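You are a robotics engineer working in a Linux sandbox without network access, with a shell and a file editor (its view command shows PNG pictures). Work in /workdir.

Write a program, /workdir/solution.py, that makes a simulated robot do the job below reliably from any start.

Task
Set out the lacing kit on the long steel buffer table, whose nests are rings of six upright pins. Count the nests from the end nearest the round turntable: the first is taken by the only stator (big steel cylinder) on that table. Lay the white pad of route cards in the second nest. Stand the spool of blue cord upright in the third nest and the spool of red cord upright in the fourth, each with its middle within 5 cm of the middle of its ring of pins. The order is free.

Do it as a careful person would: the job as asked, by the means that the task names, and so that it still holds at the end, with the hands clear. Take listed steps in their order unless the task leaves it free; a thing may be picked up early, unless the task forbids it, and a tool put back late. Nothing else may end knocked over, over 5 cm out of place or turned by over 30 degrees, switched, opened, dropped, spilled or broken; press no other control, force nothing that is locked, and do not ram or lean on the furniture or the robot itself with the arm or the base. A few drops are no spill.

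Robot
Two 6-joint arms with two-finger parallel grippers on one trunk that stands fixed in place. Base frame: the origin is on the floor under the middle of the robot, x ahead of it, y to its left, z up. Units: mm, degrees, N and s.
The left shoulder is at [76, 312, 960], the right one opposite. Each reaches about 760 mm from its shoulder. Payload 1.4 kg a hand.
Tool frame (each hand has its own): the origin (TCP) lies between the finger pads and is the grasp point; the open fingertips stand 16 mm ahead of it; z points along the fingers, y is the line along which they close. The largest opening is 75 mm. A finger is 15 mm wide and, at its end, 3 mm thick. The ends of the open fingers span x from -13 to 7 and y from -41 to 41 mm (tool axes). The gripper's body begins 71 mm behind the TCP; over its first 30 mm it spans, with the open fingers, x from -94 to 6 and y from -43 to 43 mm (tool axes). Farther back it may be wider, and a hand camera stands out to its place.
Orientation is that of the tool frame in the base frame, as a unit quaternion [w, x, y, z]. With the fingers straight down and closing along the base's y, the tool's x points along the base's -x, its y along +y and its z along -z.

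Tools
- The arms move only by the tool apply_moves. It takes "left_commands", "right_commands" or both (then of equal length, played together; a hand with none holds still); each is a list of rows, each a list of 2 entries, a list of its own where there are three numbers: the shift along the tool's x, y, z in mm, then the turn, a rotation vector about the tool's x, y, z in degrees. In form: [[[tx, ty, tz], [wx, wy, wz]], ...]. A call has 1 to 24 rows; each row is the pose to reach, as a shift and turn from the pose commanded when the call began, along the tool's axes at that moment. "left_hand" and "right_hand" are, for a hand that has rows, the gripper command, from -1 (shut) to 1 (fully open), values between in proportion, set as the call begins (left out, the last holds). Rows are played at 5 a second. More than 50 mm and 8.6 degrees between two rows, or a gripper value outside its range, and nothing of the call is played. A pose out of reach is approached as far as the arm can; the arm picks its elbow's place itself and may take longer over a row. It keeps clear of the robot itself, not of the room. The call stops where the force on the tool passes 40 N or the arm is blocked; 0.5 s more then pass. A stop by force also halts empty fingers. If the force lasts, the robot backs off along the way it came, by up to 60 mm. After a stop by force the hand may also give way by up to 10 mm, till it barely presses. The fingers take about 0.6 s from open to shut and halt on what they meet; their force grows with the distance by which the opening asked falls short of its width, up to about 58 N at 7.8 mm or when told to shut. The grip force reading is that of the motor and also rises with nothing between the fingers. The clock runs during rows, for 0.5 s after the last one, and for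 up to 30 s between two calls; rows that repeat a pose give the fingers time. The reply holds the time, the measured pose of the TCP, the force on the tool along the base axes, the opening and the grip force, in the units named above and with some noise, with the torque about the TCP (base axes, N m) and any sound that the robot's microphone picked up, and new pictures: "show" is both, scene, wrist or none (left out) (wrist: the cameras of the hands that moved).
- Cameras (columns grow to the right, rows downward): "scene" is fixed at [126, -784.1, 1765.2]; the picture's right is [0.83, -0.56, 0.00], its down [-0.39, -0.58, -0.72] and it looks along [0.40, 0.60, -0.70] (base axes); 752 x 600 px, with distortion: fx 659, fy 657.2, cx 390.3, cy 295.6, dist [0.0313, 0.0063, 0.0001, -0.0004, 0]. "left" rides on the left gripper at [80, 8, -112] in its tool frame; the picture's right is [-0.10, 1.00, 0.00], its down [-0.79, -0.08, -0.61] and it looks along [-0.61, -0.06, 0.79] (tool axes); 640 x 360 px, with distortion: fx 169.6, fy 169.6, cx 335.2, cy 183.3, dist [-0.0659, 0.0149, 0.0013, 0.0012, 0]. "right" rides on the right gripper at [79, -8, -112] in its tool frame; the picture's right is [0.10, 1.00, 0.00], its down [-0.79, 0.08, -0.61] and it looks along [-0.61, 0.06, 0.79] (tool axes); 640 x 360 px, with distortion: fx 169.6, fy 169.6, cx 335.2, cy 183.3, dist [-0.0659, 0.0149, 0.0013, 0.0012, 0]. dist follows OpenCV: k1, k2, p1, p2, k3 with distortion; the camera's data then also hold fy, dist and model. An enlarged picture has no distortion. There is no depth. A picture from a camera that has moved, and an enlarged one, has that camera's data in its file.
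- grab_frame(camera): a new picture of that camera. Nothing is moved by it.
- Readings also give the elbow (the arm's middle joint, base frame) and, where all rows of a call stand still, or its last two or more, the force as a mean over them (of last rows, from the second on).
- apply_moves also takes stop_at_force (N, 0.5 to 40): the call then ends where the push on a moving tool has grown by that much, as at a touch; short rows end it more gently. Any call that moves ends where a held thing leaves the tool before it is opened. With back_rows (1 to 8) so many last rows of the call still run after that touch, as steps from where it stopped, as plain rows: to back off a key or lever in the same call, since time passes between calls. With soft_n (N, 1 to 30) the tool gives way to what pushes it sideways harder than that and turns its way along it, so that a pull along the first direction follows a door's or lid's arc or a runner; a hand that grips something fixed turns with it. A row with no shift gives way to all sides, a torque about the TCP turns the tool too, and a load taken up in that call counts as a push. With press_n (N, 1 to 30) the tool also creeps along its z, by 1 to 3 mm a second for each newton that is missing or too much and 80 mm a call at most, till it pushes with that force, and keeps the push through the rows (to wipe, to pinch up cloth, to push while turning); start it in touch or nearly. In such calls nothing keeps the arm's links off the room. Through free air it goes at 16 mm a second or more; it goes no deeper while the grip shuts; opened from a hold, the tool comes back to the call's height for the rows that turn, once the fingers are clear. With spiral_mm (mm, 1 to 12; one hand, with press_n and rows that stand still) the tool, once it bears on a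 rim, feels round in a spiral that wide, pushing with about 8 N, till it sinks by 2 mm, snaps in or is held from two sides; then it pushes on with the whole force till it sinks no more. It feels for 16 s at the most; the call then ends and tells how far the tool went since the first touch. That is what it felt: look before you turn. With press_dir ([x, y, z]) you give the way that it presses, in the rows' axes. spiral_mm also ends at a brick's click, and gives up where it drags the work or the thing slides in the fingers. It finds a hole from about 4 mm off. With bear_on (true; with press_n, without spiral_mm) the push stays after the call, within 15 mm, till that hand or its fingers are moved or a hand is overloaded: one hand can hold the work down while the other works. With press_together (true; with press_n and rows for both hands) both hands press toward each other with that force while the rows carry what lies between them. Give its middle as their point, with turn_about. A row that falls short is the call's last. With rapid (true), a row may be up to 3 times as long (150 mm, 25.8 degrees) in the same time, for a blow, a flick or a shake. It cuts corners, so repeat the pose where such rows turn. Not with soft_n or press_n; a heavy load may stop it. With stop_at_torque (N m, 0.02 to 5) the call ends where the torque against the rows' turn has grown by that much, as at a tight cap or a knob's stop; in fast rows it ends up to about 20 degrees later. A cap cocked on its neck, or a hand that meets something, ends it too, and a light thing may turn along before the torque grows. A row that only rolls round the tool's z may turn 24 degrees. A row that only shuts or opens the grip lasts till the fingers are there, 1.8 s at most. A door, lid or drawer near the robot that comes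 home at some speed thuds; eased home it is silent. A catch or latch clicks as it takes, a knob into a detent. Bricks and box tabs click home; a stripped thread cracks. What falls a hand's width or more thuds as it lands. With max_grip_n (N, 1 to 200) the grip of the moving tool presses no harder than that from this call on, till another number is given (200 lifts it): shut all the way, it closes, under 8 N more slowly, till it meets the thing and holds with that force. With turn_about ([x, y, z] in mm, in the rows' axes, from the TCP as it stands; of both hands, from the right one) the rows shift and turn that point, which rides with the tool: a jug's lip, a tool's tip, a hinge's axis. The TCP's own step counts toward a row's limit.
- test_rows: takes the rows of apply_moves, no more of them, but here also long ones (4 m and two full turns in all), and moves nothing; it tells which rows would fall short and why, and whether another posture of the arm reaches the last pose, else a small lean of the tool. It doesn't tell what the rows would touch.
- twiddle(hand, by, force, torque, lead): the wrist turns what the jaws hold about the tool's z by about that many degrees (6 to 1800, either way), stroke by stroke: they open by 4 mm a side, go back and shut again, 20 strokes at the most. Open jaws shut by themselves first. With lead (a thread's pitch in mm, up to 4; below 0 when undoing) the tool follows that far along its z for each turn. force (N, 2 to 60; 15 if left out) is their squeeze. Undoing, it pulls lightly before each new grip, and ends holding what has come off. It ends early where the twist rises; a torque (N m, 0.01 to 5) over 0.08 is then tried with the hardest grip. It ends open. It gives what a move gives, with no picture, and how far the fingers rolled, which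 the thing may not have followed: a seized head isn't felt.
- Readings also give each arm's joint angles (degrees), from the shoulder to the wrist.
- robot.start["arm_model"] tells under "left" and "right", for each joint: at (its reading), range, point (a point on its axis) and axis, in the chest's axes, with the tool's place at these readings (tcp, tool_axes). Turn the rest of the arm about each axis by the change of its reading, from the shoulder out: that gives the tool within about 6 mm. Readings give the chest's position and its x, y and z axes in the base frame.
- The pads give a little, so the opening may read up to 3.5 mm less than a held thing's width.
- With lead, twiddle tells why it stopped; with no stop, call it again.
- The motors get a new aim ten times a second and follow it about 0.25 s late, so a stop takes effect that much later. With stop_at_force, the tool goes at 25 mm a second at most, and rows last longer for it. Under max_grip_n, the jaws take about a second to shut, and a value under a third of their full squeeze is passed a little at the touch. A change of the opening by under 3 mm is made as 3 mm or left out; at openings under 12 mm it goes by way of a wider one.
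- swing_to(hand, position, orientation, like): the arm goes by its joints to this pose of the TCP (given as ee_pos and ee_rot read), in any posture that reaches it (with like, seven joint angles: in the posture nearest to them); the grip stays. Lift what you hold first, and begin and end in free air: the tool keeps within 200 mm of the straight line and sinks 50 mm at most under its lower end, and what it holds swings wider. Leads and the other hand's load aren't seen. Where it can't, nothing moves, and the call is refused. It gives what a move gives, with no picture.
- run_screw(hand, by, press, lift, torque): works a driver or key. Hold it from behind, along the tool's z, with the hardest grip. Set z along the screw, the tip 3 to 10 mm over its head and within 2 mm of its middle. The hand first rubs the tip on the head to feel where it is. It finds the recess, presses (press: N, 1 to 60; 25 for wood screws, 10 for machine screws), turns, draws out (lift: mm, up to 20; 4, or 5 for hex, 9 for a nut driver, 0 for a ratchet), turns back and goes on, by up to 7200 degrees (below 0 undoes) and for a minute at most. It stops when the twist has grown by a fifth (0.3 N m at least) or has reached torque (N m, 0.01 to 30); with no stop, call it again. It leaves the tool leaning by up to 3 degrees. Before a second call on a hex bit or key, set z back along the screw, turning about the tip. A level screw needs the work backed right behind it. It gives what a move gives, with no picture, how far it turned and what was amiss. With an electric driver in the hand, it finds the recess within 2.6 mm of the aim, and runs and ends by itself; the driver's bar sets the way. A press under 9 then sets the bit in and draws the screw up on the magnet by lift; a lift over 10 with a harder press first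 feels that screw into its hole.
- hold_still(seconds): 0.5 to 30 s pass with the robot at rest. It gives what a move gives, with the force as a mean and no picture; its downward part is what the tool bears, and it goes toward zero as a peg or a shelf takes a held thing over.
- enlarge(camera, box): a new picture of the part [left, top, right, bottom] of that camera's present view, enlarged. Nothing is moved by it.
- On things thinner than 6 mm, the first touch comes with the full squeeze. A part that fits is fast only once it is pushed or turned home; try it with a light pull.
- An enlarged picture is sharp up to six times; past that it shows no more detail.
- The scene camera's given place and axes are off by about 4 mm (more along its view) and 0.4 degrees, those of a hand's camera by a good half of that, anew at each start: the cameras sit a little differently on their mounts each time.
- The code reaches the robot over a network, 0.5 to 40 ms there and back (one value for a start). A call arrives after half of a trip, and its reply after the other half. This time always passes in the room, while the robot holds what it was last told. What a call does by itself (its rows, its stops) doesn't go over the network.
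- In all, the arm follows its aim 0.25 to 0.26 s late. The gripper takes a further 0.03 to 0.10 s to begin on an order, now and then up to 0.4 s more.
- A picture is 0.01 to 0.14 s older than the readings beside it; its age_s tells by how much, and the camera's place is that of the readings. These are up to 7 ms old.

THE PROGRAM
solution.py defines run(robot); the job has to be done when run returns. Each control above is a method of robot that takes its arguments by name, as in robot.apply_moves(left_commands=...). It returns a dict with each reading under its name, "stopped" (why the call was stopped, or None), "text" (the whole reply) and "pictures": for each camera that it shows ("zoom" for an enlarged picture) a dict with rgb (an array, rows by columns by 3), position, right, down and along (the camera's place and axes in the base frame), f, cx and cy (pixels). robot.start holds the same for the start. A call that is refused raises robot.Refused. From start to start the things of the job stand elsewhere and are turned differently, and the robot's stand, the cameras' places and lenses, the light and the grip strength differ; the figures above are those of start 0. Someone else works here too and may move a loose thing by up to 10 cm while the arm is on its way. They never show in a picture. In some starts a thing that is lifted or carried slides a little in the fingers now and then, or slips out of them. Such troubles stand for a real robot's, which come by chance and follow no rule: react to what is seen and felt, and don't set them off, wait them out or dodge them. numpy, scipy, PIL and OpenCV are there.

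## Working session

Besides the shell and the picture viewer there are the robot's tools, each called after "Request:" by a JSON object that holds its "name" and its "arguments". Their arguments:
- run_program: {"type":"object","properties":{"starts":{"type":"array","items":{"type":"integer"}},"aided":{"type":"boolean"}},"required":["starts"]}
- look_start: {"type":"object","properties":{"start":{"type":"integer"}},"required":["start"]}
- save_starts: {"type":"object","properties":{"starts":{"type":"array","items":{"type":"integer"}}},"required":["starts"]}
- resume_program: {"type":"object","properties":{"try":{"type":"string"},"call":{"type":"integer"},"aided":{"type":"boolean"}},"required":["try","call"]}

Start 0 reads:
time_s: 0.0
left_ee_pos: [236.6, 463.3, 1034.8]
left_ee_rot: [-0.001, -0.002, 1.0, 0.005]
left_contact_force: [-0.2, -0.5, 0.6]
left_wrist_torque: [0.01, 0.03, 0.0]
left_gripper_width: 74.9
left_grip_force: 0.1
left_joint angles: [-36.2, 1.3, 0.0, 90.7, 87.6, 90.6, -36.0]
left_elbow: [81.0, 315.0, 1224.3]
right_ee_pos: [291.2, -376.0, 884.0]
right_ee_rot: [-0.002, -0.004, 1.0, 0.001]
right_contact_force: [-1.2, 0.0, 0.3]
right_wrist_torque: [0.01, -0.01, 0.02]
right_gripper_width: 74.9
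right_grip_force: 0.0
right_joint angles: [-15.5, 7.4, 0.0, 119.1, 53.7, 89.9, -15.8]
right_elbow: [111.9, -314.0, 1221.9]
chest position: [-0.0, -0.2, 960.2]
chest axes: [[1.0, 0.0, 0.0], [0.0, 1.0, 0.0], [0.0, 0.0, 1.0]]
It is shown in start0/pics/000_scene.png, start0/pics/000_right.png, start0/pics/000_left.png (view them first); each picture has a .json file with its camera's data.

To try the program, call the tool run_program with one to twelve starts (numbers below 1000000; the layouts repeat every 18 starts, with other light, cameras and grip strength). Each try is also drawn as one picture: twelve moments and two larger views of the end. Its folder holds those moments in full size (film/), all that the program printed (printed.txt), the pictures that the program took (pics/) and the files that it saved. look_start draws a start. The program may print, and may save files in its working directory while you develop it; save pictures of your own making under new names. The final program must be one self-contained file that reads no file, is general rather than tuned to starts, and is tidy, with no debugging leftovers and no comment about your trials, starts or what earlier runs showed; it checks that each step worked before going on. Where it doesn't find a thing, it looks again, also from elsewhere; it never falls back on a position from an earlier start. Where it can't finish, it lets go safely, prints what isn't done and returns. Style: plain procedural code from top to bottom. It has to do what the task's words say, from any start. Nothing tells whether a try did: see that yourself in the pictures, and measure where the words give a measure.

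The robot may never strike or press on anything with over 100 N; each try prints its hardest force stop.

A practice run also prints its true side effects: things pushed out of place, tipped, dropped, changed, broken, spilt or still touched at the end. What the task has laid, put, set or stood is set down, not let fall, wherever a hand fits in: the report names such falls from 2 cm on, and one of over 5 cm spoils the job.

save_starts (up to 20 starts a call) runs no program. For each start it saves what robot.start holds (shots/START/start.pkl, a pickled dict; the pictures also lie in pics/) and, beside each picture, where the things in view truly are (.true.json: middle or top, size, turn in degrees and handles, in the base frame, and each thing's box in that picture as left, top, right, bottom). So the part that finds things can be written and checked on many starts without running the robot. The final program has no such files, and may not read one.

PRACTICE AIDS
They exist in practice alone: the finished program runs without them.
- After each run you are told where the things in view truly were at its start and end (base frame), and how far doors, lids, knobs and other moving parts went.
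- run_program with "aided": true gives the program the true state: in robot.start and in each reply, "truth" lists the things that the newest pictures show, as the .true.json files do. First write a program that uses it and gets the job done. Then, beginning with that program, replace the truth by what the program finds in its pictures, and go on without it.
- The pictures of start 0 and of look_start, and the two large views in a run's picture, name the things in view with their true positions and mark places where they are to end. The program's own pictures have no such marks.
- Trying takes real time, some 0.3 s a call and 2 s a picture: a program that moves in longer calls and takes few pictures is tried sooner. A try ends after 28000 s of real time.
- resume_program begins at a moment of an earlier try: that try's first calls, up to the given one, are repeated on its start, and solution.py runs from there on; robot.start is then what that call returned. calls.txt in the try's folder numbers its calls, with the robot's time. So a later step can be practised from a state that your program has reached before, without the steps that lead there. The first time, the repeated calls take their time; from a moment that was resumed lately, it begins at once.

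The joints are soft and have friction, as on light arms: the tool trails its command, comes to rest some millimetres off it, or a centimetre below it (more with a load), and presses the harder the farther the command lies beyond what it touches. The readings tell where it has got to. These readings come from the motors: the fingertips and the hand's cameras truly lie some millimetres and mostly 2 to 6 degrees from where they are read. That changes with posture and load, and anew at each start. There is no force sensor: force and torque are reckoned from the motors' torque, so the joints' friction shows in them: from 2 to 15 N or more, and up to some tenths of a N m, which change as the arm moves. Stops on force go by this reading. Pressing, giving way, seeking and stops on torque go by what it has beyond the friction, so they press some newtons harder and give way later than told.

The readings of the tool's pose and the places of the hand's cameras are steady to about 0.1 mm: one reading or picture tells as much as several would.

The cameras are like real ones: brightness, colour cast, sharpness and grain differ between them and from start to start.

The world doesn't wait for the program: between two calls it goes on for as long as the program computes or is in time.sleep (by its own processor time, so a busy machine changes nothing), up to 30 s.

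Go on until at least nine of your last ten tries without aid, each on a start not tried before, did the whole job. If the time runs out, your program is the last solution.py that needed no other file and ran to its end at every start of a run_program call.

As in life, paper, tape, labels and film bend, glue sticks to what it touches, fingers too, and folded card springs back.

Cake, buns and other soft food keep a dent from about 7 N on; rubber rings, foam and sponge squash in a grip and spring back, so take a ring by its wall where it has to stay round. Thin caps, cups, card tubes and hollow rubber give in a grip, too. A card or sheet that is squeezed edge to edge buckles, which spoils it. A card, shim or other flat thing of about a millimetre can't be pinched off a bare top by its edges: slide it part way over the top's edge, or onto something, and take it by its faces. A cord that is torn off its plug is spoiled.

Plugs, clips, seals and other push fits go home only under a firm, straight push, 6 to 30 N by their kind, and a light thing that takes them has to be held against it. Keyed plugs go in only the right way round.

```bash
cd /workdir; ls -laR . | head -50; cat start0/pics/*.json; nproc; free -g; python3 -c "import cv2, scipy, numpy; print(cv2.__version__, scipy.__version__, numpy.__version__)"; pip list 2>/dev/null
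```

```text
.:
total 16
drwxr-xr-x  4 agent agent 4096 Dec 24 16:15 .
drwxr-xr-x 22 root  root  4096 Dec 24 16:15 ..
drwxr-xr-x  2 agent agent 4096 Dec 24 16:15 pics
drwxr-xr-x  3 agent agent 4096 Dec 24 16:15 start0

./pics:
total 8
drwxr-xr-x 2 agent agent 4096 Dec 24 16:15 .
drwxr-xr-x 4 agent agent 4096 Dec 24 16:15 ..

./start0:
total 12
drwxr-xr-x 3 agent agent 4096 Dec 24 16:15 .
drwxr-xr-x 4 agent agent 4096 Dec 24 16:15 ..
drwxr-xr-x 2 agent agent 4096 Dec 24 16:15 pics

./start0/pics:
total 1348
drwxr-xr-x 2 agent agent   4096 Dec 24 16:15 .
drwxr-xr-x 3 agent agent   4096 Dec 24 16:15 ..
-rw-r--r-- 1 agent agent    274 Jan  1  1970 000_left.json
-rw-r--r-- 1 agent agent 351153 Jan  1  1970 000_left.png
-rw-r--r-- 1 agent agent    274 Jan  1  1970 000_right.json
-rw-r--r-- 1 agent agent 258936 Jan  1  1970 000_right.png
-rw-r--r-- 1 agent agent    273 Jan  1  1970 000_scene.json
-rw-r--r-- 1 agent agent 742248 Jan  1  1970 000_scene.png
{"position": [157.3, 469.0, 1146.5], "right": [0.0946, 0.9955, 0.0102], "down": [0.7893, -0.0813, 0.6086], "along": [0.6067, -0.0495, -0.7935], "f": 169.6, "cx": 335.2, "cy": 183.3, "fy": 169.6, "dist": [-0.0659, 0.0149, 0.0013, 0.0012, 0], "model": "radial", "age_s": 0.03}{"position": [212.2, -385.7, 995.7], "right": [-0.1025, 0.9947, 0.0018], "down": [0.7901, 0.0803, 0.6077], "along": [0.6044, 0.0637, -0.7941], "f": 169.6, "cx": 335.2, "cy": 183.3, "fy": 169.6, "dist": [-0.0659, 0.0149, 0.0013, 0.0012, 0], "model": "radial", "age_s": 0.041}{"position": [126.0, -784.1, 1765.2], "right": [0.8308, -0.5566, 0.0], "down": [-0.388, -0.5791, -0.7171], "along": [0.3991, 0.5957, -0.697], "f": 659.0, "cx": 390.3, "cy": 295.6, "fy": 657.2, "dist": [0.0313, 0.0063, 0.0001, -0.0004, 0], "model": "radial", "age_s": 0.019}2
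               total        used        free      shared  buff/cache   available
Mem:               3           0           3           0           0           3
Swap:              0           0           0
4.12.0 1.16.1 2.3.5
```

View /workdir/start0/pics/000_scene.png

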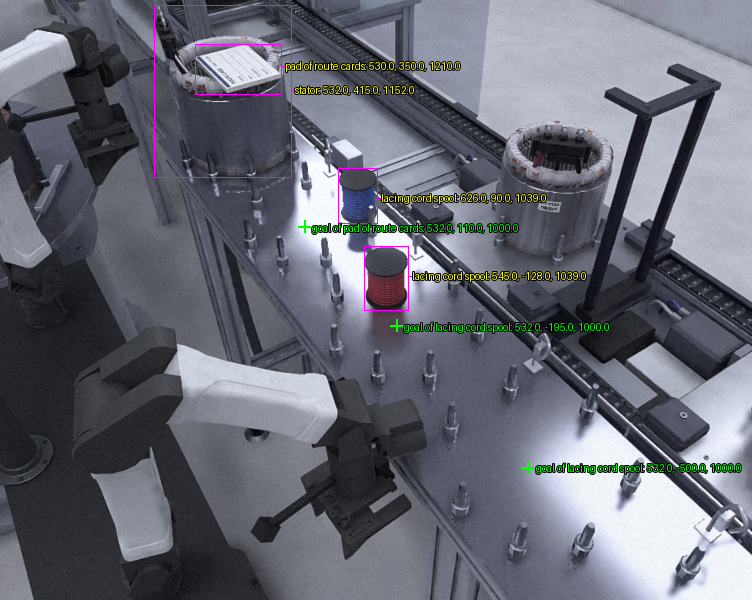

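View /workdir/start0/pics/000_right.png

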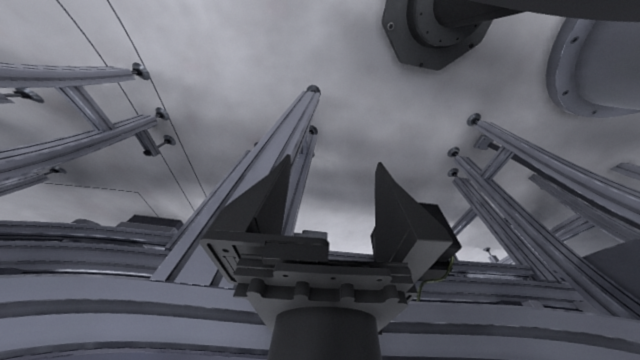

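View /workdir/start0/pics/000_left.png

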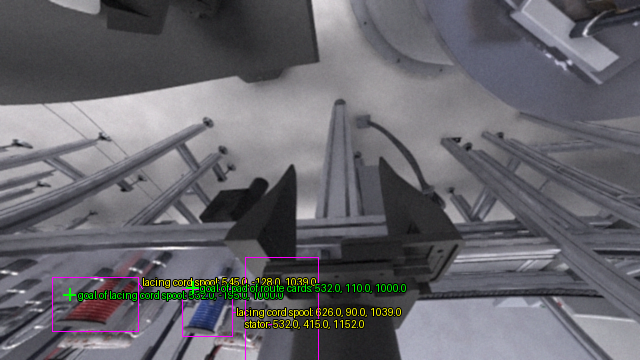

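Request:
{"name": "save_starts", "arguments": {"starts": [0,1,2,3,4,5,6,7,8,9,10,11,12,13,14,15,16,17]}}

```text
shots/0: start.pkl, pics/000_scene.true.json, pics/000_right.true.json, pics/000_left.true.json
shots/1: start.pkl, pics/000_scene.true.json, pics/000_right.true.json, pics/000_left.true.json
shots/2: start.pkl, pics/000_scene.true.json, pics/000_right.true.json, pics/000_left.true.json
shots/3: start.pkl, pics/000_scene.true.json, pics/000_right.true.json, pics/000_left.true.json
shots/4: start.pkl, pics/000_scene.true.json, pics/000_right.true.json, pics/000_left.true.json
shots/5: start.pkl, pics/000_scene.true.json, pics/000_right.true.json, pics/000_left.true.json
shots/6: start.pkl, pics/000_scene.true.json, pics/000_right.true.json, pics/000_left.true.json
shots/7: start.pkl, pics/000_scene.true.json, pics/000_right.true.json, pics/000_left.true.json
shots/8: start.pkl, pics/000_scene.true.json, pics/000_right.true.json, pics/000_left.true.json
shots/9: start.pkl, pics/000_scene.true.json, pics/000_right.true.json, pics/000_left.true.json
shots/10: start.pkl, pics/000_scene.true.json, pics/000_right.true.json, pics/000_left.true.json
shots/11: start.pkl, pics/000_scene.true.json, pics/000_right.true.json, pics/000_left.true.json
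shots/12: start.pkl, pics/000_scene.true.json, pics/000_right.true.json, pics/000_left.true.json
shots/13: start.pkl, pics/000_scene.true.json, pics/000_right.true.json, pics/000_left.true.json
shots/14: start.pkl, pics/000_scene.true.json, pics/000_right.true.json, pics/000_left.true.json
shots/15: start.pkl, pics/000_scene.true.json, pics/000_right.true.json, pics/000_left.true.json
shots/16: start.pkl, pics/000_scene.true.json, pics/000_right.true.json, pics/000_left.true.json
shots/17: start.pkl, pics/000_scene.true.json, pics/000_right.true.json, pics/000_left.true.json
```

```bash
cd /workdir; ls shots/0 shots/0/pics; cat shots/0/pics/000_scene.true.json; echo; python3 -c "
import pickle
d=pickle.load(open('shots/0/start.pkl','rb'))
for k,v in d.items():
    if k=='pictures':
        for c,p in v.items(): print(c,{a:(b if a!='rgb' else b.shape) for a,b in p.items()})
    else: print(k,repr(v))
"
```

```text
shots/0:
pics
start.pkl

shots/0/pics:
000_left.json
000_left.png
000_left.true.json
000_right.json
000_right.png
000_right.true.json
000_scene.json
000_scene.png
000_scene.true.json
{"time_s": 0.0, "things": [{"name": "lacing cord spool", "centre": [545.0, -128.0, 1039.0], "size": [70.0, 70.0, 78.0], "yaw": -82.0, "tilt": 0, "foot_top_z": [1000.0, 1078.0], "box": [364, 246, 408, 310]}, {"name": "buffer table fourth nest", "top": [532.0, -500.0, 1000.0], "size": [224.0, 224.0], "yaw": 90.0}, {"name": "lacing cord spool", "centre": [626.0, 90.0, 1039.0], "size": [70.0, 70.0, 78.0], "yaw": 172.0, "tilt": 0, "foot_top_z": [1000.0, 1078.0], "box": [338, 168, 377, 223]}, {"name": "buffer table third nest", "top": [532.0, -195.0, 1000.0], "size": [224.0, 224.0], "yaw": 90.0}, {"name": "pad of route cards", "centre": [530.0, 350.0, 1210.0], "size": [148.0, 105.0, 9.0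], "yaw": 90.0, "tilt": 0, "foot_top_z": [1205.0, 1215.0], "box": [195, 44, 281, 94]}, {"name": "buffer table second nest", "top": [532.0, 110.0, 1000.0], "size": [224.0, 224.0], "yaw": 90.0}, {"name": "stator", "centre": [532.0, 415.0, 1152.0], "size": [215.0, 216.0, 304.0], "yaw": 78.0, "tilt": 0, "foot_top_z": [1000.0, 1304.0], "box": [154, 5, 291, 177]}]}
stopped None
text 'time_s: 0.0\nleft_ee_pos: [236.6, 463.3, 1034.8]\nleft_ee_rot: [-0.001, -0.002, 1.0, 0.005]\nleft_contact_force: [-0.2, -0.5, 0.6]\nleft_wrist_torque: [0.01, 0.03, 0.0]\nleft_gripper_width: 74.9\nleft_grip_force: 0.1\nleft_joint angles: [-36.2, 1.3, 0.0, 90.7, 87.6, 90.6, -36.0]\nleft_elbow: [81.0, 315.0, 1224.3]\nright_ee_pos: [291.2, -376.0, 884.0]\nright_ee_rot: [-0.002, -0.004, 1.0, 0.001]\nright_contact_force: [-1.2, 0.0, 0.3]\nright_wrist_torque: [0.01, -0.01, 0.02]\nright_gripper_width: 74.9\nright_grip_force: 0.0\nright_joint angles: [-15.5, 7.4, 0.0, 119.1, 53.7, 89.9, -15.8]\nright_elbow: [111.9, -314.0, 1221.9]\nchest position: [-0.0, -0.2, 960.2]\nchest axes: [[1.0, 0.0, 0.0], [0.0, 1.0, 0.0], [0.0, 0.0, 1.0]]'
time_s 0.0
left_ee_pos [236.6, 463.3, 1034.8]
left_ee_rot [-0.001, -0.002, 1.0, 0.005]
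left_contact_force [-0.2, -0.5, 0.6]
left_wrist_torque [0.01, 0.03, 0.0]
left_gripper_width 74.9
left_grip_force 0.1
left_joint angles [-36.2, 1.3, 0.0, 90.7, 87.6, 90.6, -36.0]
left_elbow [81.0, 315.0, 1224.3]
right_ee_pos [291.2, -376.0, 884.0]
right_ee_rot [-0.002, -0.004, 1.0, 0.001]
right_contact_force [-1.2, 0.0, 0.3]
right_wrist_torque [0.01, -0.01, 0.02]
right_gripper_width 74.9
right_grip_force 0.0
right_joint angles [-15.5, 7.4, 0.0, 119.1, 53.7, 89.9, -15.8]
right_elbow [111.9, -314.0, 1221.9]
chest position [-0.0, -0.2, 960.2]
chest axes [[1.0, 0.0, 0.0], [0.0, 1.0, 0.0], [0.0, 0.0, 1.0]]
scene {'position': array([ 126. , -784.1, 1765.2]), 'right': array([ 0.8308, -0.5566,  0.    ]), 'down': array([-0.388 , -0.5791, -0.7171]), 'along': array([ 0.3991,  0.5957, -0.697 ]), 'f': 659.0, 'cx': 390.3, 'cy': 295.6, 'fy': 657.2, 'dist': array([ 0.0313,  0.0063,  0.0001, -0.0004,  0.    ]), 'model': 'radial', 'age_s': 0.019, 'rgb': (600, 752, 3)}
right {'position': array([ 212.2, -385.7,  995.7]), 'right': array([-0.1025,  0.9947,  0.0018]), 'down': array([0.7901, 0.0803, 0.6077]), 'along': array([ 0.6044,  0.0637, -0.7941]), 'f': 169.6, 'cx': 335.2, 'cy': 183.3, 'fy': 169.6, 'dist': array([-0.0659,  0.0149,  0.0013,  0.0012,  0.    ]), 'model': 'radial', 'age_s': 0.041, 'rgb': (360, 640, 3)}
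left {'position': array([ 157.3,  469. , 1146.5]), 'right': array([0.0946, 0.9955, 0.0102]), 'down': array([ 0.7893, -0.0813,  0.6086]), 'along': array([ 0.6067, -0.0495, -0.7935]), 'f': 169.6, 'cx': 335.2, 'cy': 183.3, 'fy': 169.6, 'dist': array([-0.0659,  0.0149,  0.0013,  0.0012,  0.    ]), 'model': 'radial', 'age_s': 0.03, 'rgb': (360, 640, 3)}
arm_model {'left': {'at': [-36.2, 1.34, 0.0, 90.73, 87.62, 90.57, -35.97], 'range': [[-148.0, 173.0], [-88.0, 118.0], [0.0, 0.0], [2.0, 175.0], [-88.0, 88.0], [2.0, 178.0], [-118.0, 118.0]], 'point': [[60.0, 300.0, -40.9], [76.2, 311.8, 0.0], [76.2, 311.8, 0.0], [81.1, 315.4, 263.9], [280.5, 461.3, 315.0], [312.6, 484.9, 241.3], [280.7, 462.0, 205.7]], 'axis': [[0.0, 0.0, -1.0], [-0.5907, 0.8069, 0.0], [0.0, 0.0, 0.0], [-0.5907, 0.8069, 0.0], [-0.5907, 0.8069, 0.0], [0.8069, 0.5907, 0.0054], [0.0015, -0.0112, 0.9999]], 'slides': [False, False, False, False, False, False, False], 'tcp': [236.5, 463.3, 74.8], 'tool_axes': [[-1.0, -0.0042, 0.0014], [-0.0042, 0.9999, 0.0112], [-0.0015, 0.0112, -0.9999]]}, 'right': {'at': [-15.46, 7.41, 0.0, 119.12, 53.71, 89.93, -15.82], 'range': [[-148.0, 173.0], [-88.0, 118.0], [0.0, 0.0], [2.0, 175.0], [-88.0, 88.0], [2.0, 178.0], [-118.0, 118.0]], 'point': [[60.0, -300.0, -40.9], [79.3, -305.3, 0.0], [79.3, -305.3, 0.0], [112.1, -314.4, 261.8], [336.3, -376.4, 164.2], [374.0, -386.8, 90.0], [335.8, -376.2, 54.9]], 'axis': [[0.0, 0.0, 1.0], [0.2665, 0.9638, 0.0], [0.0, 0.0, 0.0], [0.2665, 0.9638, 0.0], [0.2665, 0.9638, 0.0], [-0.9638, 0.2665, 0.0042], [-0.0038, 0.0022, -1.0]], 'slides': [False, False, False, False, False, False, False], 'tcp': [291.3, -376.2, -76.0], 'tool_axes': [[-1.0, -0.0063, 0.0038], [-0.0063, 1.0, 0.0023], [-0.0038, 0.0022, -1.0]]}}
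```

```bash
cd /workdir; python3 -c "
import pickle,json,numpy as np,cv2
for s in range(18):
    d=pickle.load(open(f'shots/{s}/start.pkl','rb'))
    t=json.load(open(f'shots/{s}/pics/000_scene.true.json'))
    p=d['pictures']['scene']
    print(s,p['position'],p['along'],p['f'],p['rgb'].shape,d['left_ee_pos'],d['right_ee_pos'],d['chest position'] if 'chest position' in d else '')
    for o in (t if isinstance(t,list) else t.get('things',t)): print('    ',o)
for k in range(3):
    ims=[]
    for s in range(6*k,6*k+6):
        d=pickle.load(open(f'shots/{s}/start.pkl','rb'))
        im=cv2.resize(d['pictures']['scene']['rgb'][:,:,::-1],(752,600)).copy()
        cv2.putText(im,str(s),(10,30),0,1,(0,255,255),2)
        ims.append(im)
    cv2.imwrite(f'pics/m{k}.png',np.vstack([np.hstack(ims[:3]),np.hstack(ims[3:])]))
"
```

```text
0 [ 126.  -784.1 1765.2] [ 0.3991  0.5957 -0.697 ] 659.0 (600, 752, 3) [236.6, 463.3, 1034.8] [291.2, -376.0, 884.0] [-0.0, -0.2, 960.2]
     {'name': 'lacing cord spool', 'centre': [545.0, -128.0, 1039.0], 'size': [70.0, 70.0, 78.0], 'yaw': -82.0, 'tilt': 0, 'foot_top_z': [1000.0, 1078.0], 'box': [364, 246, 408, 310]}
     {'name': 'buffer table fourth nest', 'top': [532.0, -500.0, 1000.0], 'size': [224.0, 224.0], 'yaw': 90.0}
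     {'name': 'lacing cord spool', 'centre': [626.0, 90.0, 1039.0], 'size': [70.0, 70.0, 78.0], 'yaw': 172.0, 'tilt': 0, 'foot_top_z': [1000.0, 1078.0], 'box': [338, 168, 377, 223]}
     {'name': 'buffer table third nest', 'top': [532.0, -195.0, 1000.0], 'size': [224.0, 224.0], 'yaw': 90.0}
     {'name': 'pad of route cards', 'centre': [530.0, 350.0, 1210.0], 'size': [148.0, 105.0, 9.0], 'yaw': 90.0, 'tilt': 0, 'foot_top_z': [1205.0, 1215.0], 'box': [195, 44, 281, 94]}
     {'name': 'buffer table second nest', 'top': [532.0, 110.0, 1000.0], 'size': [224.0, 224.0], 'yaw': 90.0}
     {'name': 'stator', 'centre': [532.0, 415.0, 1152.0], 'size': [215.0, 216.0, 304.0], 'yaw': 78.0, 'tilt': 0, 'foot_top_z': [1000.0, 1304.0], 'box': [154, 5, 291, 177]}
1 [ -76.7  583.3 1692.7] [ 0.4961 -0.5544 -0.6682] 526.3 (600, 752, 3) [236.7, 463.0, 1034.4] [292.4, -378.3, 884.3] [-0.2, 0.1, 960.0]
     {'name': 'lacing cord spool', 'centre': [510.0, -248.0, 1039.0], 'size': [70.0, 70.0, 78.0], 'yaw': -72.0, 'tilt': 0, 'foot_top_z': [1000.0, 1078.0], 'box': [428, 187, 462, 234]}
     {'name': 'buffer table fourth nest', 'top': [532.0, -500.0, 1000.0], 'size': [224.0, 224.0], 'yaw': 90.0}
     {'name': 'lacing cord spool', 'centre': [604.0, 123.0, 1039.0], 'size': [70.0, 70.0, 78.0], 'yaw': -48.0, 'tilt': 0, 'foot_top_z': [1000.0, 1078.0], 'box': [269, 243, 310, 296]}
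     {'name': 'buffer table third nest', 'top': [532.0, -195.0, 1000.0], 'size': [224.0, 224.0], 'yaw': 90.0}
     {'name': 'pad of route cards', 'centre': [530.0, 350.0, 1210.0], 'size': [148.0, 105.0, 9.0], 'yaw': 90.0, 'tilt': 0, 'foot_top_z': [1205.0, 1215.0], 'box': [115, 233, 251, 298]}
     {'name': 'buffer table second nest', 'top': [532.0, 110.0, 1000.0], 'size': [224.0, 224.0], 'yaw': 90.0}
     {'name': 'stator', 'centre': [532.0, 415.0, 1152.0], 'size': [215.0, 216.0, 304.0], 'yaw': 78.0, 'tilt': 0, 'foot_top_z': [1000.0, 1304.0], 'box': [58, 253, 242, 435]}
2 [ 288.7 -823.8 1830.3] [ 0.2217  0.6405 -0.7353] 580.0 (600, 752, 3) [237.4, 462.8, 1034.4] [292.6, -378.4, 884.2] [-0.1, 0.2, 960.1]
     {'name': 'lacing cord spool', 'centre': [534.0, -169.0, 1039.0], 'size': [70.0, 70.0, 78.0], 'yaw': 105.0, 'tilt': 0, 'foot_top_z': [1000.0, 1078.0], 'box': [377, 281, 417, 337]}
     {'name': 'buffer table fourth nest', 'top': [532.0, -500.0, 1000.0], 'size': [224.0, 224.0], 'yaw': 90.0}
     {'name': 'lacing cord spool', 'centre': [568.0, 101.0, 1039.0], 'size': [70.0, 70.0, 78.0], 'yaw': -127.0, 'tilt': 0, 'foot_top_z': [1000.0, 1078.0], 'box': [351, 192, 385, 240]}
     {'name': 'buffer table third nest', 'top': [532.0, -195.0, 1000.0], 'size': [224.0, 224.0], 'yaw': 90.0}
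     {'name': 'pad of route cards', 'centre': [530.0, 350.0, 1210.0], 'size': [148.0, 105.0, 9.0], 'yaw': 90.0, 'tilt': 0, 'foot_top_z': [1205.0, 1215.0], 'box': [282, 69, 346, 112]}
     {'name': 'buffer table second nest', 'top': [532.0, 110.0, 1000.0], 'size': [224.0, 224.0], 'yaw': 90.0}
     {'name': 'stator', 'centre': [532.0, 415.0, 1152.0], 'size': [215.0, 216.0, 304.0], 'yaw': 78.0, 'tilt': 0, 'foot_top_z': [1000.0, 1304.0], 'box': [252, 30, 359, 179]}
     {'name': 'lacing cord spool', 'centre': [532.0, -709.0, 1039.0], 'size': [70.0, 70.0, 78.0], 'yaw': 90.0, 'tilt': 0, 'foot_top_z': [1000.0, 1078.0], 'box': [525, 582, 582, 605]}
3 [ -85.5 -812.4 2181.2] [ 0.3963  0.4887 -0.7773] 816.5 (600, 752, 3) [236.7, 462.7, 1034.4] [292.3, -378.0, 884.6] [0.0, 0.0, 960.0]
     {'name': 'lacing cord spool', 'centre': [544.0, -220.0, 1039.0], 'size': [70.0, 70.0, 78.0], 'yaw': 93.0, 'tilt': 0, 'foot_top_z': [1000.0, 1078.0], 'box': [431, 292, 473, 349]}
     {'name': 'buffer table fourth nest', 'top': [532.0, -500.0, 1000.0], 'size': [224.0, 224.0], 'yaw': 90.0}
     {'name': 'lacing cord spool', 'centre': [562.0, 81.0, 1039.0], 'size': [70.0, 70.0, 78.0], 'yaw': 5.0, 'tilt': 0, 'foot_top_z': [1000.0, 1078.0], 'box': [336, 192, 373, 246]}
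     {'name': 'buffer table third nest', 'top': [532.0, -195.0, 1000.0], 'size': [224.0, 224.0], 'yaw': 90.0}
     {'name': 'pad of route cards', 'centre': [530.0, 350.0, 1210.0], 'size': [148.0, 105.0, 9.0], 'yaw': 90.0, 'tilt': 0, 'foot_top_z': [1205.0, 1215.0], 'box': [208, 55, 297, 118]}
     {'name': 'buffer table second nest', 'top': [532.0, 110.0, 1000.0], 'size': [224.0, 224.0], 'yaw': 90.0}
     {'name': 'stator', 'centre': [532.0, 415.0, 1152.0], 'size': [215.0, 216.0, 304.0], 'yaw': 78.0, 'tilt': 0, 'foot_top_z': [1000.0, 1304.0], 'box': [168, 32, 298, 182]}
4 [ 707.2 -870.7 1738.1] [-0.2922  0.6381 -0.7124] 504.4 (600, 752, 3) [236.6, 463.5, 1034.6] [293.4, -377.8, 884.2] [-0.0, 0.1, 960.0]
     {'name': 'lacing cord spool', 'centre': [598.0, -143.0, 1039.0], 'size': [70.0, 70.0, 78.0], 'yaw': -17.0, 'tilt': 0, 'foot_top_z': [1000.0, 1078.0], 'box': [473, 261, 514, 313]}
     {'name': 'buffer table fourth nest', 'top': [532.0, -500.0, 1000.0], 'size': [224.0, 224.0], 'yaw': 90.0}
     {'name': 'lacing cord spool', 'centre': [538.0, 117.0, 1039.0], 'size': [70.0, 70.0, 78.0], 'yaw': -174.0, 'tilt': 0, 'foot_top_z': [1000.0, 1078.0], 'box': [483, 186, 518, 231]}
     {'name': 'buffer table third nest', 'top': [532.0, -195.0, 1000.0], 'size': [224.0, 224.0], 'yaw': 90.0}
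     {'name': 'pad of route cards', 'centre': [530.0, 350.0, 1210.0], 'size': [148.0, 105.0, 9.0], 'yaw': 90.0, 'tilt': 0, 'foot_top_z': [1205.0, 1215.0], 'box': [506, 78, 565, 115]}
     {'name': 'buffer table second nest', 'top': [532.0, 110.0, 1000.0], 'size': [224.0, 224.0], 'yaw': 90.0}
     {'name': 'stator', 'centre': [532.0, 415.0, 1152.0], 'size': [215.0, 216.0, 304.0], 'yaw': 78.0, 'tilt': 0, 'foot_top_z': [1000.0, 1304.0], 'box': [488, 32, 587, 181]}
     {'name': 'lacing cord spool', 'centre': [532.0, -714.0, 1039.0], 'size': [70.0, 70.0, 78.0], 'yaw': 90.0, 'tilt': 0, 'foot_top_z': [1000.0, 1078.0], 'box': [285, 517, 346, 597]}
5 [ 637.8 -938.3 1622.7] [-0.2425  0.7241 -0.6457] 542.0 (600, 752, 3) [237.3, 461.7, 1034.0] [288.3, -377.0, 884.2] [-0.0, -0.0, 959.8]
     {'name': 'lacing cord spool', 'centre': [482.0, -224.0, 1039.0], 'size': [70.0, 70.0, 78.0], 'yaw': -110.0, 'tilt': 0, 'foot_top_z': [1000.0, 1078.0], 'box': [419, 248, 463, 309]}
     {'name': 'buffer table fourth nest', 'top': [532.0, -500.0, 1000.0], 'size': [224.0, 224.0], 'yaw': 90.0}
     {'name': 'lacing cord spool', 'centre': [480.0, 93.0, 1039.0], 'size': [70.0, 70.0, 78.0], 'yaw': -116.0, 'tilt': 0, 'foot_top_z': [1000.0, 1078.0], 'box': [460, 167, 497, 215]}
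     {'name': 'buffer table third nest', 'top': [532.0, -195.0, 1000.0], 'size': [224.0, 224.0], 'yaw': 90.0}
     {'name': 'pad of route cards', 'centre': [530.0, 350.0, 1210.0], 'size': [148.0, 105.0, 9.0], 'yaw': 90.0, 'tilt': 0, 'foot_top_z': [1205.0, 1215.0], 'box': [503, 57, 561, 87]}
     {'name': 'buffer table second nest', 'top': [532.0, 110.0, 1000.0], 'size': [224.0, 224.0], 'yaw': 90.0}
     {'name': 'stator', 'centre': [532.0, 415.0, 1152.0], 'size': [215.0, 216.0, 304.0], 'yaw': 78.0, 'tilt': 0, 'foot_top_z': [1000.0, 1304.0], 'box': [482, 10, 584, 165]}
     {'name': 'lacing cord spool', 'centre': [532.0, -714.0, 1039.0], 'size': [70.0, 70.0, 78.0], 'yaw': 90.0, 'tilt': 0, 'foot_top_z': [1000.0, 1078.0], 'box': [327, 519, 398, 604]}
6 [  19.5 -543.3 1953.7] [ 0.4244  0.3981 -0.8133] 633.5 (600, 752, 3) [236.6, 463.0, 1034.5] [292.4, -378.3, 884.3] [-0.0, -0.1, 960.3]
     {'name': 'lacing cord spool', 'centre': [584.0, -192.0, 1039.0], 'size': [70.0, 70.0, 78.0], 'yaw': 120.0, 'tilt': 0, 'foot_top_z': [1000.0, 1078.0], 'box': [440, 264, 483, 321]}
     {'name': 'buffer table fourth nest', 'top': [532.0, -500.0, 1000.0], 'size': [224.0, 224.0], 'yaw': 90.0}
     {'name': 'lacing cord spool', 'centre': [566.0, 138.0, 1039.0], 'size': [70.0, 70.0, 78.0], 'yaw': 176.0, 'tilt': 0, 'foot_top_z': [1000.0, 1078.0], 'box': [303, 178, 343, 232]}
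     {'name': 'buffer table third nest', 'top': [532.0, -195.0, 1000.0], 'size': [224.0, 224.0], 'yaw': 90.0}
     {'name': 'pad of route cards', 'centre': [530.0, 350.0, 1210.0], 'size': [148.0, 105.0, 9.0], 'yaw': 90.0, 'tilt': 0, 'foot_top_z': [1205.0, 1215.0], 'box': [171, 62, 269, 128]}
     {'name': 'buffer table second nest', 'top': [532.0, 110.0, 1000.0], 'size': [224.0, 224.0], 'yaw': 90.0}
     {'name': 'stator', 'centre': [532.0, 415.0, 1152.0], 'size': [215.0, 216.0, 304.0], 'yaw': 78.0, 'tilt': 0, 'foot_top_z': [1000.0, 1304.0], 'box': [123, 42, 272, 195]}
     {'name': 'lacing cord spool', 'centre': [532.0, -695.0, 1039.0], 'size': [70.0, 70.0, 78.0], 'yaw': 90.0, 'tilt': 0, 'foot_top_z': [1000.0, 1078.0], 'box': [681, 478, 758, 545]}
7 [-178.3 -592.3 1734.9] [ 0.6063  0.4408 -0.6619] 575.3 (600, 752, 3) [237.6, 462.6, 1034.3] [292.3, -378.4, 884.3] [-0.1, -0.1, 960.0]
     {'name': 'lacing cord spool', 'centre': [577.0, -162.0, 1039.0], 'size': [70.0, 70.0, 78.0], 'yaw': 8.0, 'tilt': 0, 'foot_top_z': [1000.0, 1078.0], 'box': [422, 244, 460, 297]}
     {'name': 'buffer table fourth nest', 'top': [532.0, -500.0, 1000.0], 'size': [224.0, 224.0], 'yaw': 90.0}
     {'name': 'lacing cord spool', 'centre': [501.0, 51.0, 1039.0], 'size': [70.0, 70.0, 78.0], 'yaw': 50.0, 'tilt': 0, 'foot_top_z': [1000.0, 1078.0], 'box': [311, 223, 349, 275]}
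     {'name': 'buffer table third nest', 'top': [532.0, -195.0, 1000.0], 'size': [224.0, 224.0], 'yaw': 90.0}
     {'name': 'pad of route cards', 'centre': [530.0, 350.0, 1210.0], 'size': [148.0, 105.0, 9.0], 'yaw': 90.0, 'tilt': 0, 'foot_top_z': [1205.0, 1215.0], 'box': [179, 103, 269, 145]}
     {'name': 'buffer table second nest', 'top': [532.0, 110.0, 1000.0], 'size': [224.0, 224.0], 'yaw': 90.0}
     {'name': 'stator', 'centre': [532.0, 415.0, 1152.0], 'size': [215.0, 216.0, 304.0], 'yaw': 78.0, 'tilt': 0, 'foot_top_z': [1000.0, 1304.0], 'box': [137, 76, 267, 223]}
8 [  14.5 -578.9 1944.7] [ 0.4273  0.4271 -0.7969] 642.1 (600, 752, 3) [234.4, 460.4, 1034.5] [293.4, -377.8, 884.8] [0.1, -0.1, 960.0]
     {'name': 'lacing cord spool', 'centre': [458.0, -220.0, 1039.0], 'size': [70.0, 70.0, 78.0], 'yaw': -23.0, 'tilt': 0, 'foot_top_z': [1000.0, 1078.0], 'box': [407, 321, 451, 381]}
     {'name': 'buffer table fourth nest', 'top': [532.0, -500.0, 1000.0], 'size': [224.0, 224.0], 'yaw': 90.0}
     {'name': 'lacing cord spool', 'centre': [563.0, 92.0, 1039.0], 'size': [70.0, 70.0, 78.0], 'yaw': 127.0, 'tilt': 0, 'foot_top_z': [1000.0, 1078.0], 'box': [328, 195, 366, 248]}
     {'name': 'pad of route cards', 'centre': [530.0, 350.0, 1210.0], 'size': [148.0, 105.0, 9.0], 'yaw': 90.0, 'tilt': 0, 'foot_top_z': [1205.0, 1215.0], 'box': [188, 65, 283, 129]}
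     {'name': 'buffer table second nest', 'top': [532.0, 110.0, 1000.0], 'size': [224.0, 224.0], 'yaw': 90.0}
     {'name': 'stator', 'centre': [532.0, 415.0, 1152.0], 'size': [215.0, 216.0, 304.0], 'yaw': 78.0, 'tilt': 0, 'foot_top_z': [1000.0, 1304.0], 'box': [143, 43, 285, 196]}
     {'name': 'short-lead varnished stator', 'centre': [58.0, 867.0, 948.0], 'size': [215.0, 216.0, 272.0], 'yaw': -84.0, 'tilt': 0, 'foot_top_z': [812.0, 1084.0]}
9 [ 859.5  437.7 1943.1] [-0.4366 -0.4588 -0.7738] 746.3 (600, 752, 3) [298.5, 244.2, 1033.4] [237.5, -461.2, 1034.2] [-0.0, 0.0, 960.1]
     {'name': 'lacing cord spool', 'centre': [520.0, -224.0, 1039.0], 'size': [70.0, 70.0, 78.0], 'yaw': -77.0, 'tilt': 0, 'foot_top_z': [1000.0, 1078.0], 'box': [232, 278, 285, 343]}
     {'name': 'buffer table fourth nest', 'top': [482.0, -500.0, 1000.0], 'size': [224.0, 224.0], 'yaw': 90.0}
     {'name': 'lacing cord spool', 'centre': [447.0, 135.0, 1039.0], 'size': [70.0, 70.0, 78.0], 'yaw': -30.0, 'tilt': 0, 'foot_top_z': [1000.0, 1078.0], 'box': [436, 393, 492, 466]}
     {'name': 'buffer table third nest', 'top': [482.0, -195.0, 1000.0], 'size': [224.0, 224.0], 'yaw': 90.0}
     {'name': 'pad of route cards', 'centre': [480.0, 350.0, 1210.0], 'size': [148.0, 105.0, 9.0], 'yaw': 90.0, 'tilt': 0, 'foot_top_z': [1205.0, 1215.0], 'box': [517, 423, 700, 594]}
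     {'name': 'buffer table second nest', 'top': [482.0, 110.0, 1000.0], 'size': [224.0, 224.0], 'yaw': 90.0}
     {'name': 'stator', 'centre': [482.0, 415.0, 1152.0], 'size': [215.0, 216.0, 304.0], 'yaw': 78.0, 'tilt': 0, 'foot_top_z': [1000.0, 1304.0], 'box': [525, 432, 784, 608]}
10 [ 488.5  695.4 1775.4] [-0.1048 -0.7232 -0.6826] 615.0 (600, 752, 3) [238.2, 461.1, 1034.3] [293.8, -378.6, 884.3] [0.1, -0.0, 959.9]
     {'name': 'lacing cord spool', 'centre': [529.0, -210.0, 1039.0], 'size': [70.0, 70.0, 78.0], 'yaw': 149.0, 'tilt': 0, 'foot_top_z': [1000.0, 1078.0], 'box': [278, 227, 320, 282]}
     {'name': 'buffer table fourth nest', 'top': [532.0, -500.0, 1000.0], 'size': [224.0, 224.0], 'yaw': 90.0}
     {'name': 'lacing cord spool', 'centre': [472.0, 158.0, 1039.0], 'size': [70.0, 70.0, 78.0], 'yaw': -57.0, 'tilt': 0, 'foot_top_z': [1000.0, 1078.0], 'box': [323, 374, 373, 443]}
     {'name': 'buffer table third nest', 'top': [532.0, -195.0, 1000.0], 'size': [224.0, 224.0], 'yaw': 90.0}
     {'name': 'pad of route cards', 'centre': [530.0, 350.0, 1210.0], 'size': [148.0, 105.0, 9.0], 'yaw': 90.0, 'tilt': 0, 'foot_top_z': [1205.0, 1215.0], 'box': [249, 402, 361, 547]}
     {'name': 'buffer table second nest', 'top': [532.0, 110.0, 1000.0], 'size': [224.0, 224.0], 'yaw': 90.0}
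     {'name': 'stator', 'centre': [532.0, 415.0, 1152.0], 'size': [215.0, 216.0, 304.0], 'yaw': 78.0, 'tilt': 0, 'foot_top_z': [1000.0, 1304.0], 'box': [195, 449, 419, 608]}
11 [ 771.5  612.1 1792. ] [-0.3679 -0.6471 -0.6677] 727.6 (600, 752, 3) [299.4, 244.3, 1033.4] [236.3, -463.0, 1034.7] [0.0, -0.0, 959.9]
     {'name': 'lacing cord spool', 'centre': [502.0, -248.0, 1039.0], 'size': [70.0, 70.0, 78.0], 'yaw': -117.0, 'tilt': 0, 'foot_top_z': [1000.0, 1078.0], 'box': [245, 247, 294, 312]}
     {'name': 'buffer table fourth nest', 'top': [482.0, -500.0, 1000.0], 'size': [224.0, 224.0], 'yaw': 90.0}
     {'name': 'lacing cord spool', 'centre': [542.0, 108.0, 1039.0], 'size': [70.0, 70.0, 78.0], 'yaw': 87.0, 'tilt': 0, 'foot_top_z': [1000.0, 1078.0], 'box': [320, 409, 378, 491]}
     {'name': 'buffer table third nest', 'top': [482.0, -195.0, 1000.0], 'size': [224.0, 224.0], 'yaw': 90.0}
     {'name': 'pad of route cards', 'centre': [480.0, 350.0, 1210.0], 'size': [148.0, 105.0, 9.0], 'yaw': 90.0, 'tilt': 0, 'foot_top_z': [1205.0, 1215.0], 'box': [432, 418, 627, 599]}
     {'name': 'buffer table second nest', 'top': [482.0, 110.0, 1000.0], 'size': [224.0, 224.0], 'yaw': 90.0}
     {'name': 'stator', 'centre': [482.0, 415.0, 1152.0], 'size': [215.0, 216.0, 304.0], 'yaw': 78.0, 'tilt': 0, 'foot_top_z': [1000.0, 1304.0], 'box': [438, 435, 731, 608]}
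     {'name': 'lacing cord spool', 'centre': [426.0, -805.0, 1039.0], 'size': [70.0, 70.0, 78.0], 'yaw': 90.0, 'tilt': 0, 'foot_top_z': [1000.0, 1078.0], 'box': [181, 95, 220, 145]}
12 [1049.7 -655.8 1736. ] [-0.5708  0.4572 -0.682 ] 572.2 (600, 752, 3) [237.6, 461.7, 1034.0] [292.2, -378.1, 884.4] [-0.0, -0.0, 960.1]
     {'name': 'lacing cord spool', 'centre': [527.0, -126.0, 1039.0], 'size': [70.0, 70.0, 78.0], 'yaw': -2.0, 'tilt': 0, 'foot_top_z': [1000.0, 1078.0], 'box': [420, 270, 462, 328]}
     {'name': 'buffer table fourth nest', 'top': [532.0, -500.0, 1000.0], 'size': [224.0, 224.0], 'yaw': 90.0}
     {'name': 'lacing cord spool', 'centre': [547.0, 134.0, 1039.0], 'size': [70.0, 70.0, 78.0], 'yaw': -3.0, 'tilt': 0, 'foot_top_z': [1000.0, 1078.0], 'box': [524, 222, 567, 274]}
     {'name': 'buffer table third nest', 'top': [532.0, -195.0, 1000.0], 'size': [224.0, 224.0], 'yaw': 90.0}
     {'name': 'pad of route cards', 'centre': [530.0, 350.0, 1210.0], 'size': [148.0, 105.0, 9.0], 'yaw': 90.0, 'tilt': 0, 'foot_top_z': [1205.0, 1215.0], 'box': [582, 108, 676, 155]}
     {'name': 'buffer table second nest', 'top': [532.0, 110.0, 1000.0], 'size': [224.0, 224.0], 'yaw': 90.0}
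     {'name': 'stator', 'centre': [532.0, 415.0, 1152.0], 'size': [215.0, 216.0, 304.0], 'yaw': 78.0, 'tilt': 0, 'foot_top_z': [1000.0, 1304.0], 'box': [573, 53, 705, 235]}
     {'name': 'lacing cord spool', 'centre': [532.0, -707.0, 1039.0], 'size': [70.0, 70.0, 78.0], 'yaw': 90.0, 'tilt': 0, 'foot_top_z': [1000.0, 1078.0], 'box': [69, 454, 149, 536]}
13 [  97.  -906.2 2151.3] [ 0.3769  0.5346 -0.7564] 816.5 (600, 752, 3) [397.9, 300.8, 886.0] [308.9, -300.2, 884.8] [0.0, 0.1, 960.0]
     {'name': 'lacing cord spool', 'centre': [701.0, -153.0, 1039.0], 'size': [70.0, 70.0, 78.0], 'yaw': -65.0, 'tilt': 0, 'foot_top_z': [1000.0, 1078.0], 'box': [407, 260, 447, 318]}
     {'name': 'buffer table fourth nest', 'top': [632.0, -500.0, 1000.0], 'size': [224.0, 224.0], 'yaw': 90.0}
     {'name': 'lacing cord spool', 'centre': [640.0, 84.0, 1039.0], 'size': [70.0, 70.0, 78.0], 'yaw': -68.0, 'tilt': 0, 'foot_top_z': [1000.0, 1078.0], 'box': [308, 200, 347, 255]}
     {'name': 'buffer table third nest', 'top': [632.0, -195.0, 1000.0], 'size': [224.0, 224.0], 'yaw': 90.0}
     {'name': 'pad of route cards', 'centre': [630.0, 350.0, 1210.0], 'size': [148.0, 105.0, 9.0], 'yaw': 90.0, 'tilt': 0, 'foot_top_z': [1205.0, 1215.0], 'box': [202, 59, 288, 118]}
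     {'name': 'stator', 'centre': [632.0, 415.0, 1152.0], 'size': [215.0, 216.0, 304.0], 'yaw': 78.0, 'tilt': 0, 'foot_top_z': [1000.0, 1304.0], 'box': [164, 32, 292, 184]}
14 [ 234.4 -841.6 1717.7] [ 0.3072  0.6757 -0.6701] 643.1 (600, 752, 3) [295.3, 243.2, 889.4] [294.7, -375.4, 885.0] [0.0, 0.1, 960.1]
     {'name': 'lacing cord spool', 'centre': [526.0, -194.0, 1039.0], 'size': [70.0, 70.0, 78.0], 'yaw': -4.0, 'tilt': 0, 'foot_top_z': [1000.0, 1078.0], 'box': [366, 278, 413, 346]}
     {'name': 'buffer table fourth nest', 'top': [532.0, -500.0, 1000.0], 'size': [224.0, 224.0], 'yaw': 90.0}
     {'name': 'lacing cord spool', 'centre': [630.0, 89.0, 1039.0], 'size': [70.0, 70.0, 78.0], 'yaw': -169.0, 'tilt': 0, 'foot_top_z': [1000.0, 1078.0], 'box': [359, 173, 397, 229]}
     {'name': 'buffer table third nest', 'top': [532.0, -195.0, 1000.0], 'size': [224.0, 224.0], 'yaw': 90.0}
     {'name': 'pad of route cards', 'centre': [530.0, 350.0, 1210.0], 'size': [148.0, 105.0, 9.0], 'yaw': 90.0, 'tilt': 0, 'foot_top_z': [1205.0, 1215.0], 'box': [237, 46, 314, 90]}
     {'name': 'buffer table second nest', 'top': [532.0, 110.0, 1000.0], 'size': [224.0, 224.0], 'yaw': 90.0}
     {'name': 'stator', 'centre': [532.0, 415.0, 1152.0], 'size': [215.0, 216.0, 304.0], 'yaw': 78.0, 'tilt': 0, 'foot_top_z': [1000.0, 1304.0], 'box': [203, 3, 327, 174]}
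15 [ 399.8 -876.8 1927.4] [ 0.0086  0.5974 -0.8019] 538.3 (600, 752, 3) [238.4, 460.8, 1034.3] [236.5, -463.1, 1034.6] [0.2, 0.1, 960.0]
     {'name': 'lacing cord spool', 'centre': [499.0, -251.0, 1039.0], 'size': [70.0, 70.0, 78.0], 'yaw': -169.0, 'tilt': 0, 'foot_top_z': [1000.0, 1078.0], 'box': [412, 282, 449, 332]}
     {'name': 'buffer table fourth nest', 'top': [482.0, -550.0, 1000.0], 'size': [224.0, 224.0], 'yaw': 90.0}
     {'name': 'lacing cord spool', 'centre': [443.0, 75.0, 1039.0], 'size': [70.0, 70.0, 78.0], 'yaw': -44.0, 'tilt': 0, 'foot_top_z': [1000.0, 1078.0], 'box': [384, 174, 414, 218]}
     {'name': 'buffer table third nest', 'top': [482.0, -245.0, 1000.0], 'size': [224.0, 224.0], 'yaw': 90.0}
     {'name': 'pad of route cards', 'centre': [480.0, 300.0, 1210.0], 'size': [148.0, 105.0, 9.0], 'yaw': 90.0, 'tilt': 0, 'foot_top_z': [1205.0, 1215.0], 'box': [390, 58, 437, 97]}
     {'name': 'buffer table second nest', 'top': [482.0, 60.0, 1000.0], 'size': [224.0, 224.0], 'yaw': 90.0}
     {'name': 'stator', 'centre': [482.0, 365.0, 1152.0], 'size': [215.0, 216.0, 304.0], 'yaw': 78.0, 'tilt': 0, 'foot_top_z': [1000.0, 1304.0], 'box': [365, 12, 455, 157]}
     {'name': 'lacing cord spool', 'centre': [482.0, -815.0, 1039.0], 'size': [70.0, 70.0, 78.0], 'yaw': 90.0, 'tilt': 0, 'foot_top_z': [1000.0, 1078.0]}
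     {'name': 'short-lead varnished stator', 'centre': [8.0, 817.0, 948.0], 'size': [215.0, 216.0, 272.0], 'yaw': -84.0, 'tilt': 0, 'foot_top_z': [812.0, 1084.0], 'box': [260, 43, 298, 115]}
16 [ 721.4 -501.8 1919.5] [-0.2907  0.3767 -0.8796] 483.9 (600, 752, 3) [291.6, 377.5, 883.9] [299.4, -244.1, 874.5] [-0.1, -0.0, 960.0]
     {'name': 'lacing cord spool', 'centre': [473.0, -68.0, 1039.0], 'size': [70.0, 70.0, 78.0], 'yaw': 104.0, 'tilt': 0, 'foot_top_z': [1000.0, 1078.0], 'box': [403, 261, 439, 308]}
     {'name': 'buffer table fourth nest', 'top': [532.0, -400.0, 1000.0], 'size': [224.0, 224.0], 'yaw': 90.0}
     {'name': 'lacing cord spool', 'centre': [590.0, 223.0, 1039.0], 'size': [70.0, 70.0, 78.0], 'yaw': 110.0, 'tilt': 0, 'foot_top_z': [1000.0, 1078.0], 'box': [520, 200, 561, 246]}
     {'name': 'buffer table third nest', 'top': [532.0, -95.0, 1000.0], 'size': [224.0, 224.0], 'yaw': 90.0}
     {'name': 'pad of route cards', 'centre': [530.0, 450.0, 1210.0], 'size': [148.0, 105.0, 9.0], 'yaw': 90.0, 'tilt': 0, 'foot_top_z': [1205.0, 1215.0], 'box': [552, 61, 632, 124]}
     {'name': 'buffer table second nest', 'top': [532.0, 210.0, 1000.0], 'size': [224.0, 224.0], 'yaw': 90.0}
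     {'name': 'stator', 'centre': [532.0, 515.0, 1152.0], 'size': [215.0, 216.0, 304.0], 'yaw': 78.0, 'tilt': 0, 'foot_top_z': [1000.0, 1304.0], 'box': [532, 5, 655, 178]}
17 [  -4.7 -703.  1786.1] [ 0.4688  0.534  -0.7036] 631.8 (600, 752, 3) [235.0, 459.7, 1035.6] [293.8, -378.0, 884.4] [-0.1, 0.0, 959.9]
     {'name': 'lacing cord spool', 'centre': [564.0, -130.0, 1039.0], 'size': [70.0, 70.0, 78.0], 'yaw': -143.0, 'tilt': 0, 'foot_top_z': [1000.0, 1078.0], 'box': [402, 241, 444, 301]}
     {'name': 'buffer table fourth nest', 'top': [532.0, -500.0, 1000.0], 'size': [224.0, 224.0], 'yaw': 90.0}
     {'name': 'lacing cord spool', 'centre': [559.0, 55.0, 1039.0], 'size': [70.0, 70.0, 78.0], 'yaw': 105.0, 'tilt': 0, 'foot_top_z': [1000.0, 1078.0], 'box': [334, 195, 372, 250]}
     {'name': 'buffer table third nest', 'top': [532.0, -195.0, 1000.0], 'size': [224.0, 224.0], 'yaw': 90.0}
     {'name': 'pad of route cards', 'centre': [530.0, 350.0, 1210.0], 'size': [148.0, 105.0, 9.0], 'yaw': 90.0, 'tilt': 0, 'foot_top_z': [1205.0, 1215.0], 'box': [196, 61, 286, 111]}
     {'name': 'buffer table second nest', 'top': [532.0, 110.0, 1000.0], 'size': [224.0, 224.0], 'yaw': 90.0}
     {'name': 'stator', 'centre': [532.0, 415.0, 1152.0], 'size': [215.0, 216.0, 304.0], 'yaw': 78.0, 'tilt': 0, 'foot_top_z': [1000.0, 1304.0], 'box': [155, 28, 290, 190]}
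     {'name': 'short-lead varnished stator', 'centre': [58.0, 867.0, 948.0], 'size': [215.0, 216.0, 272.0], 'yaw': -84.0, 'tilt': 0, 'foot_top_z': [812.0, 1084.0]}
```

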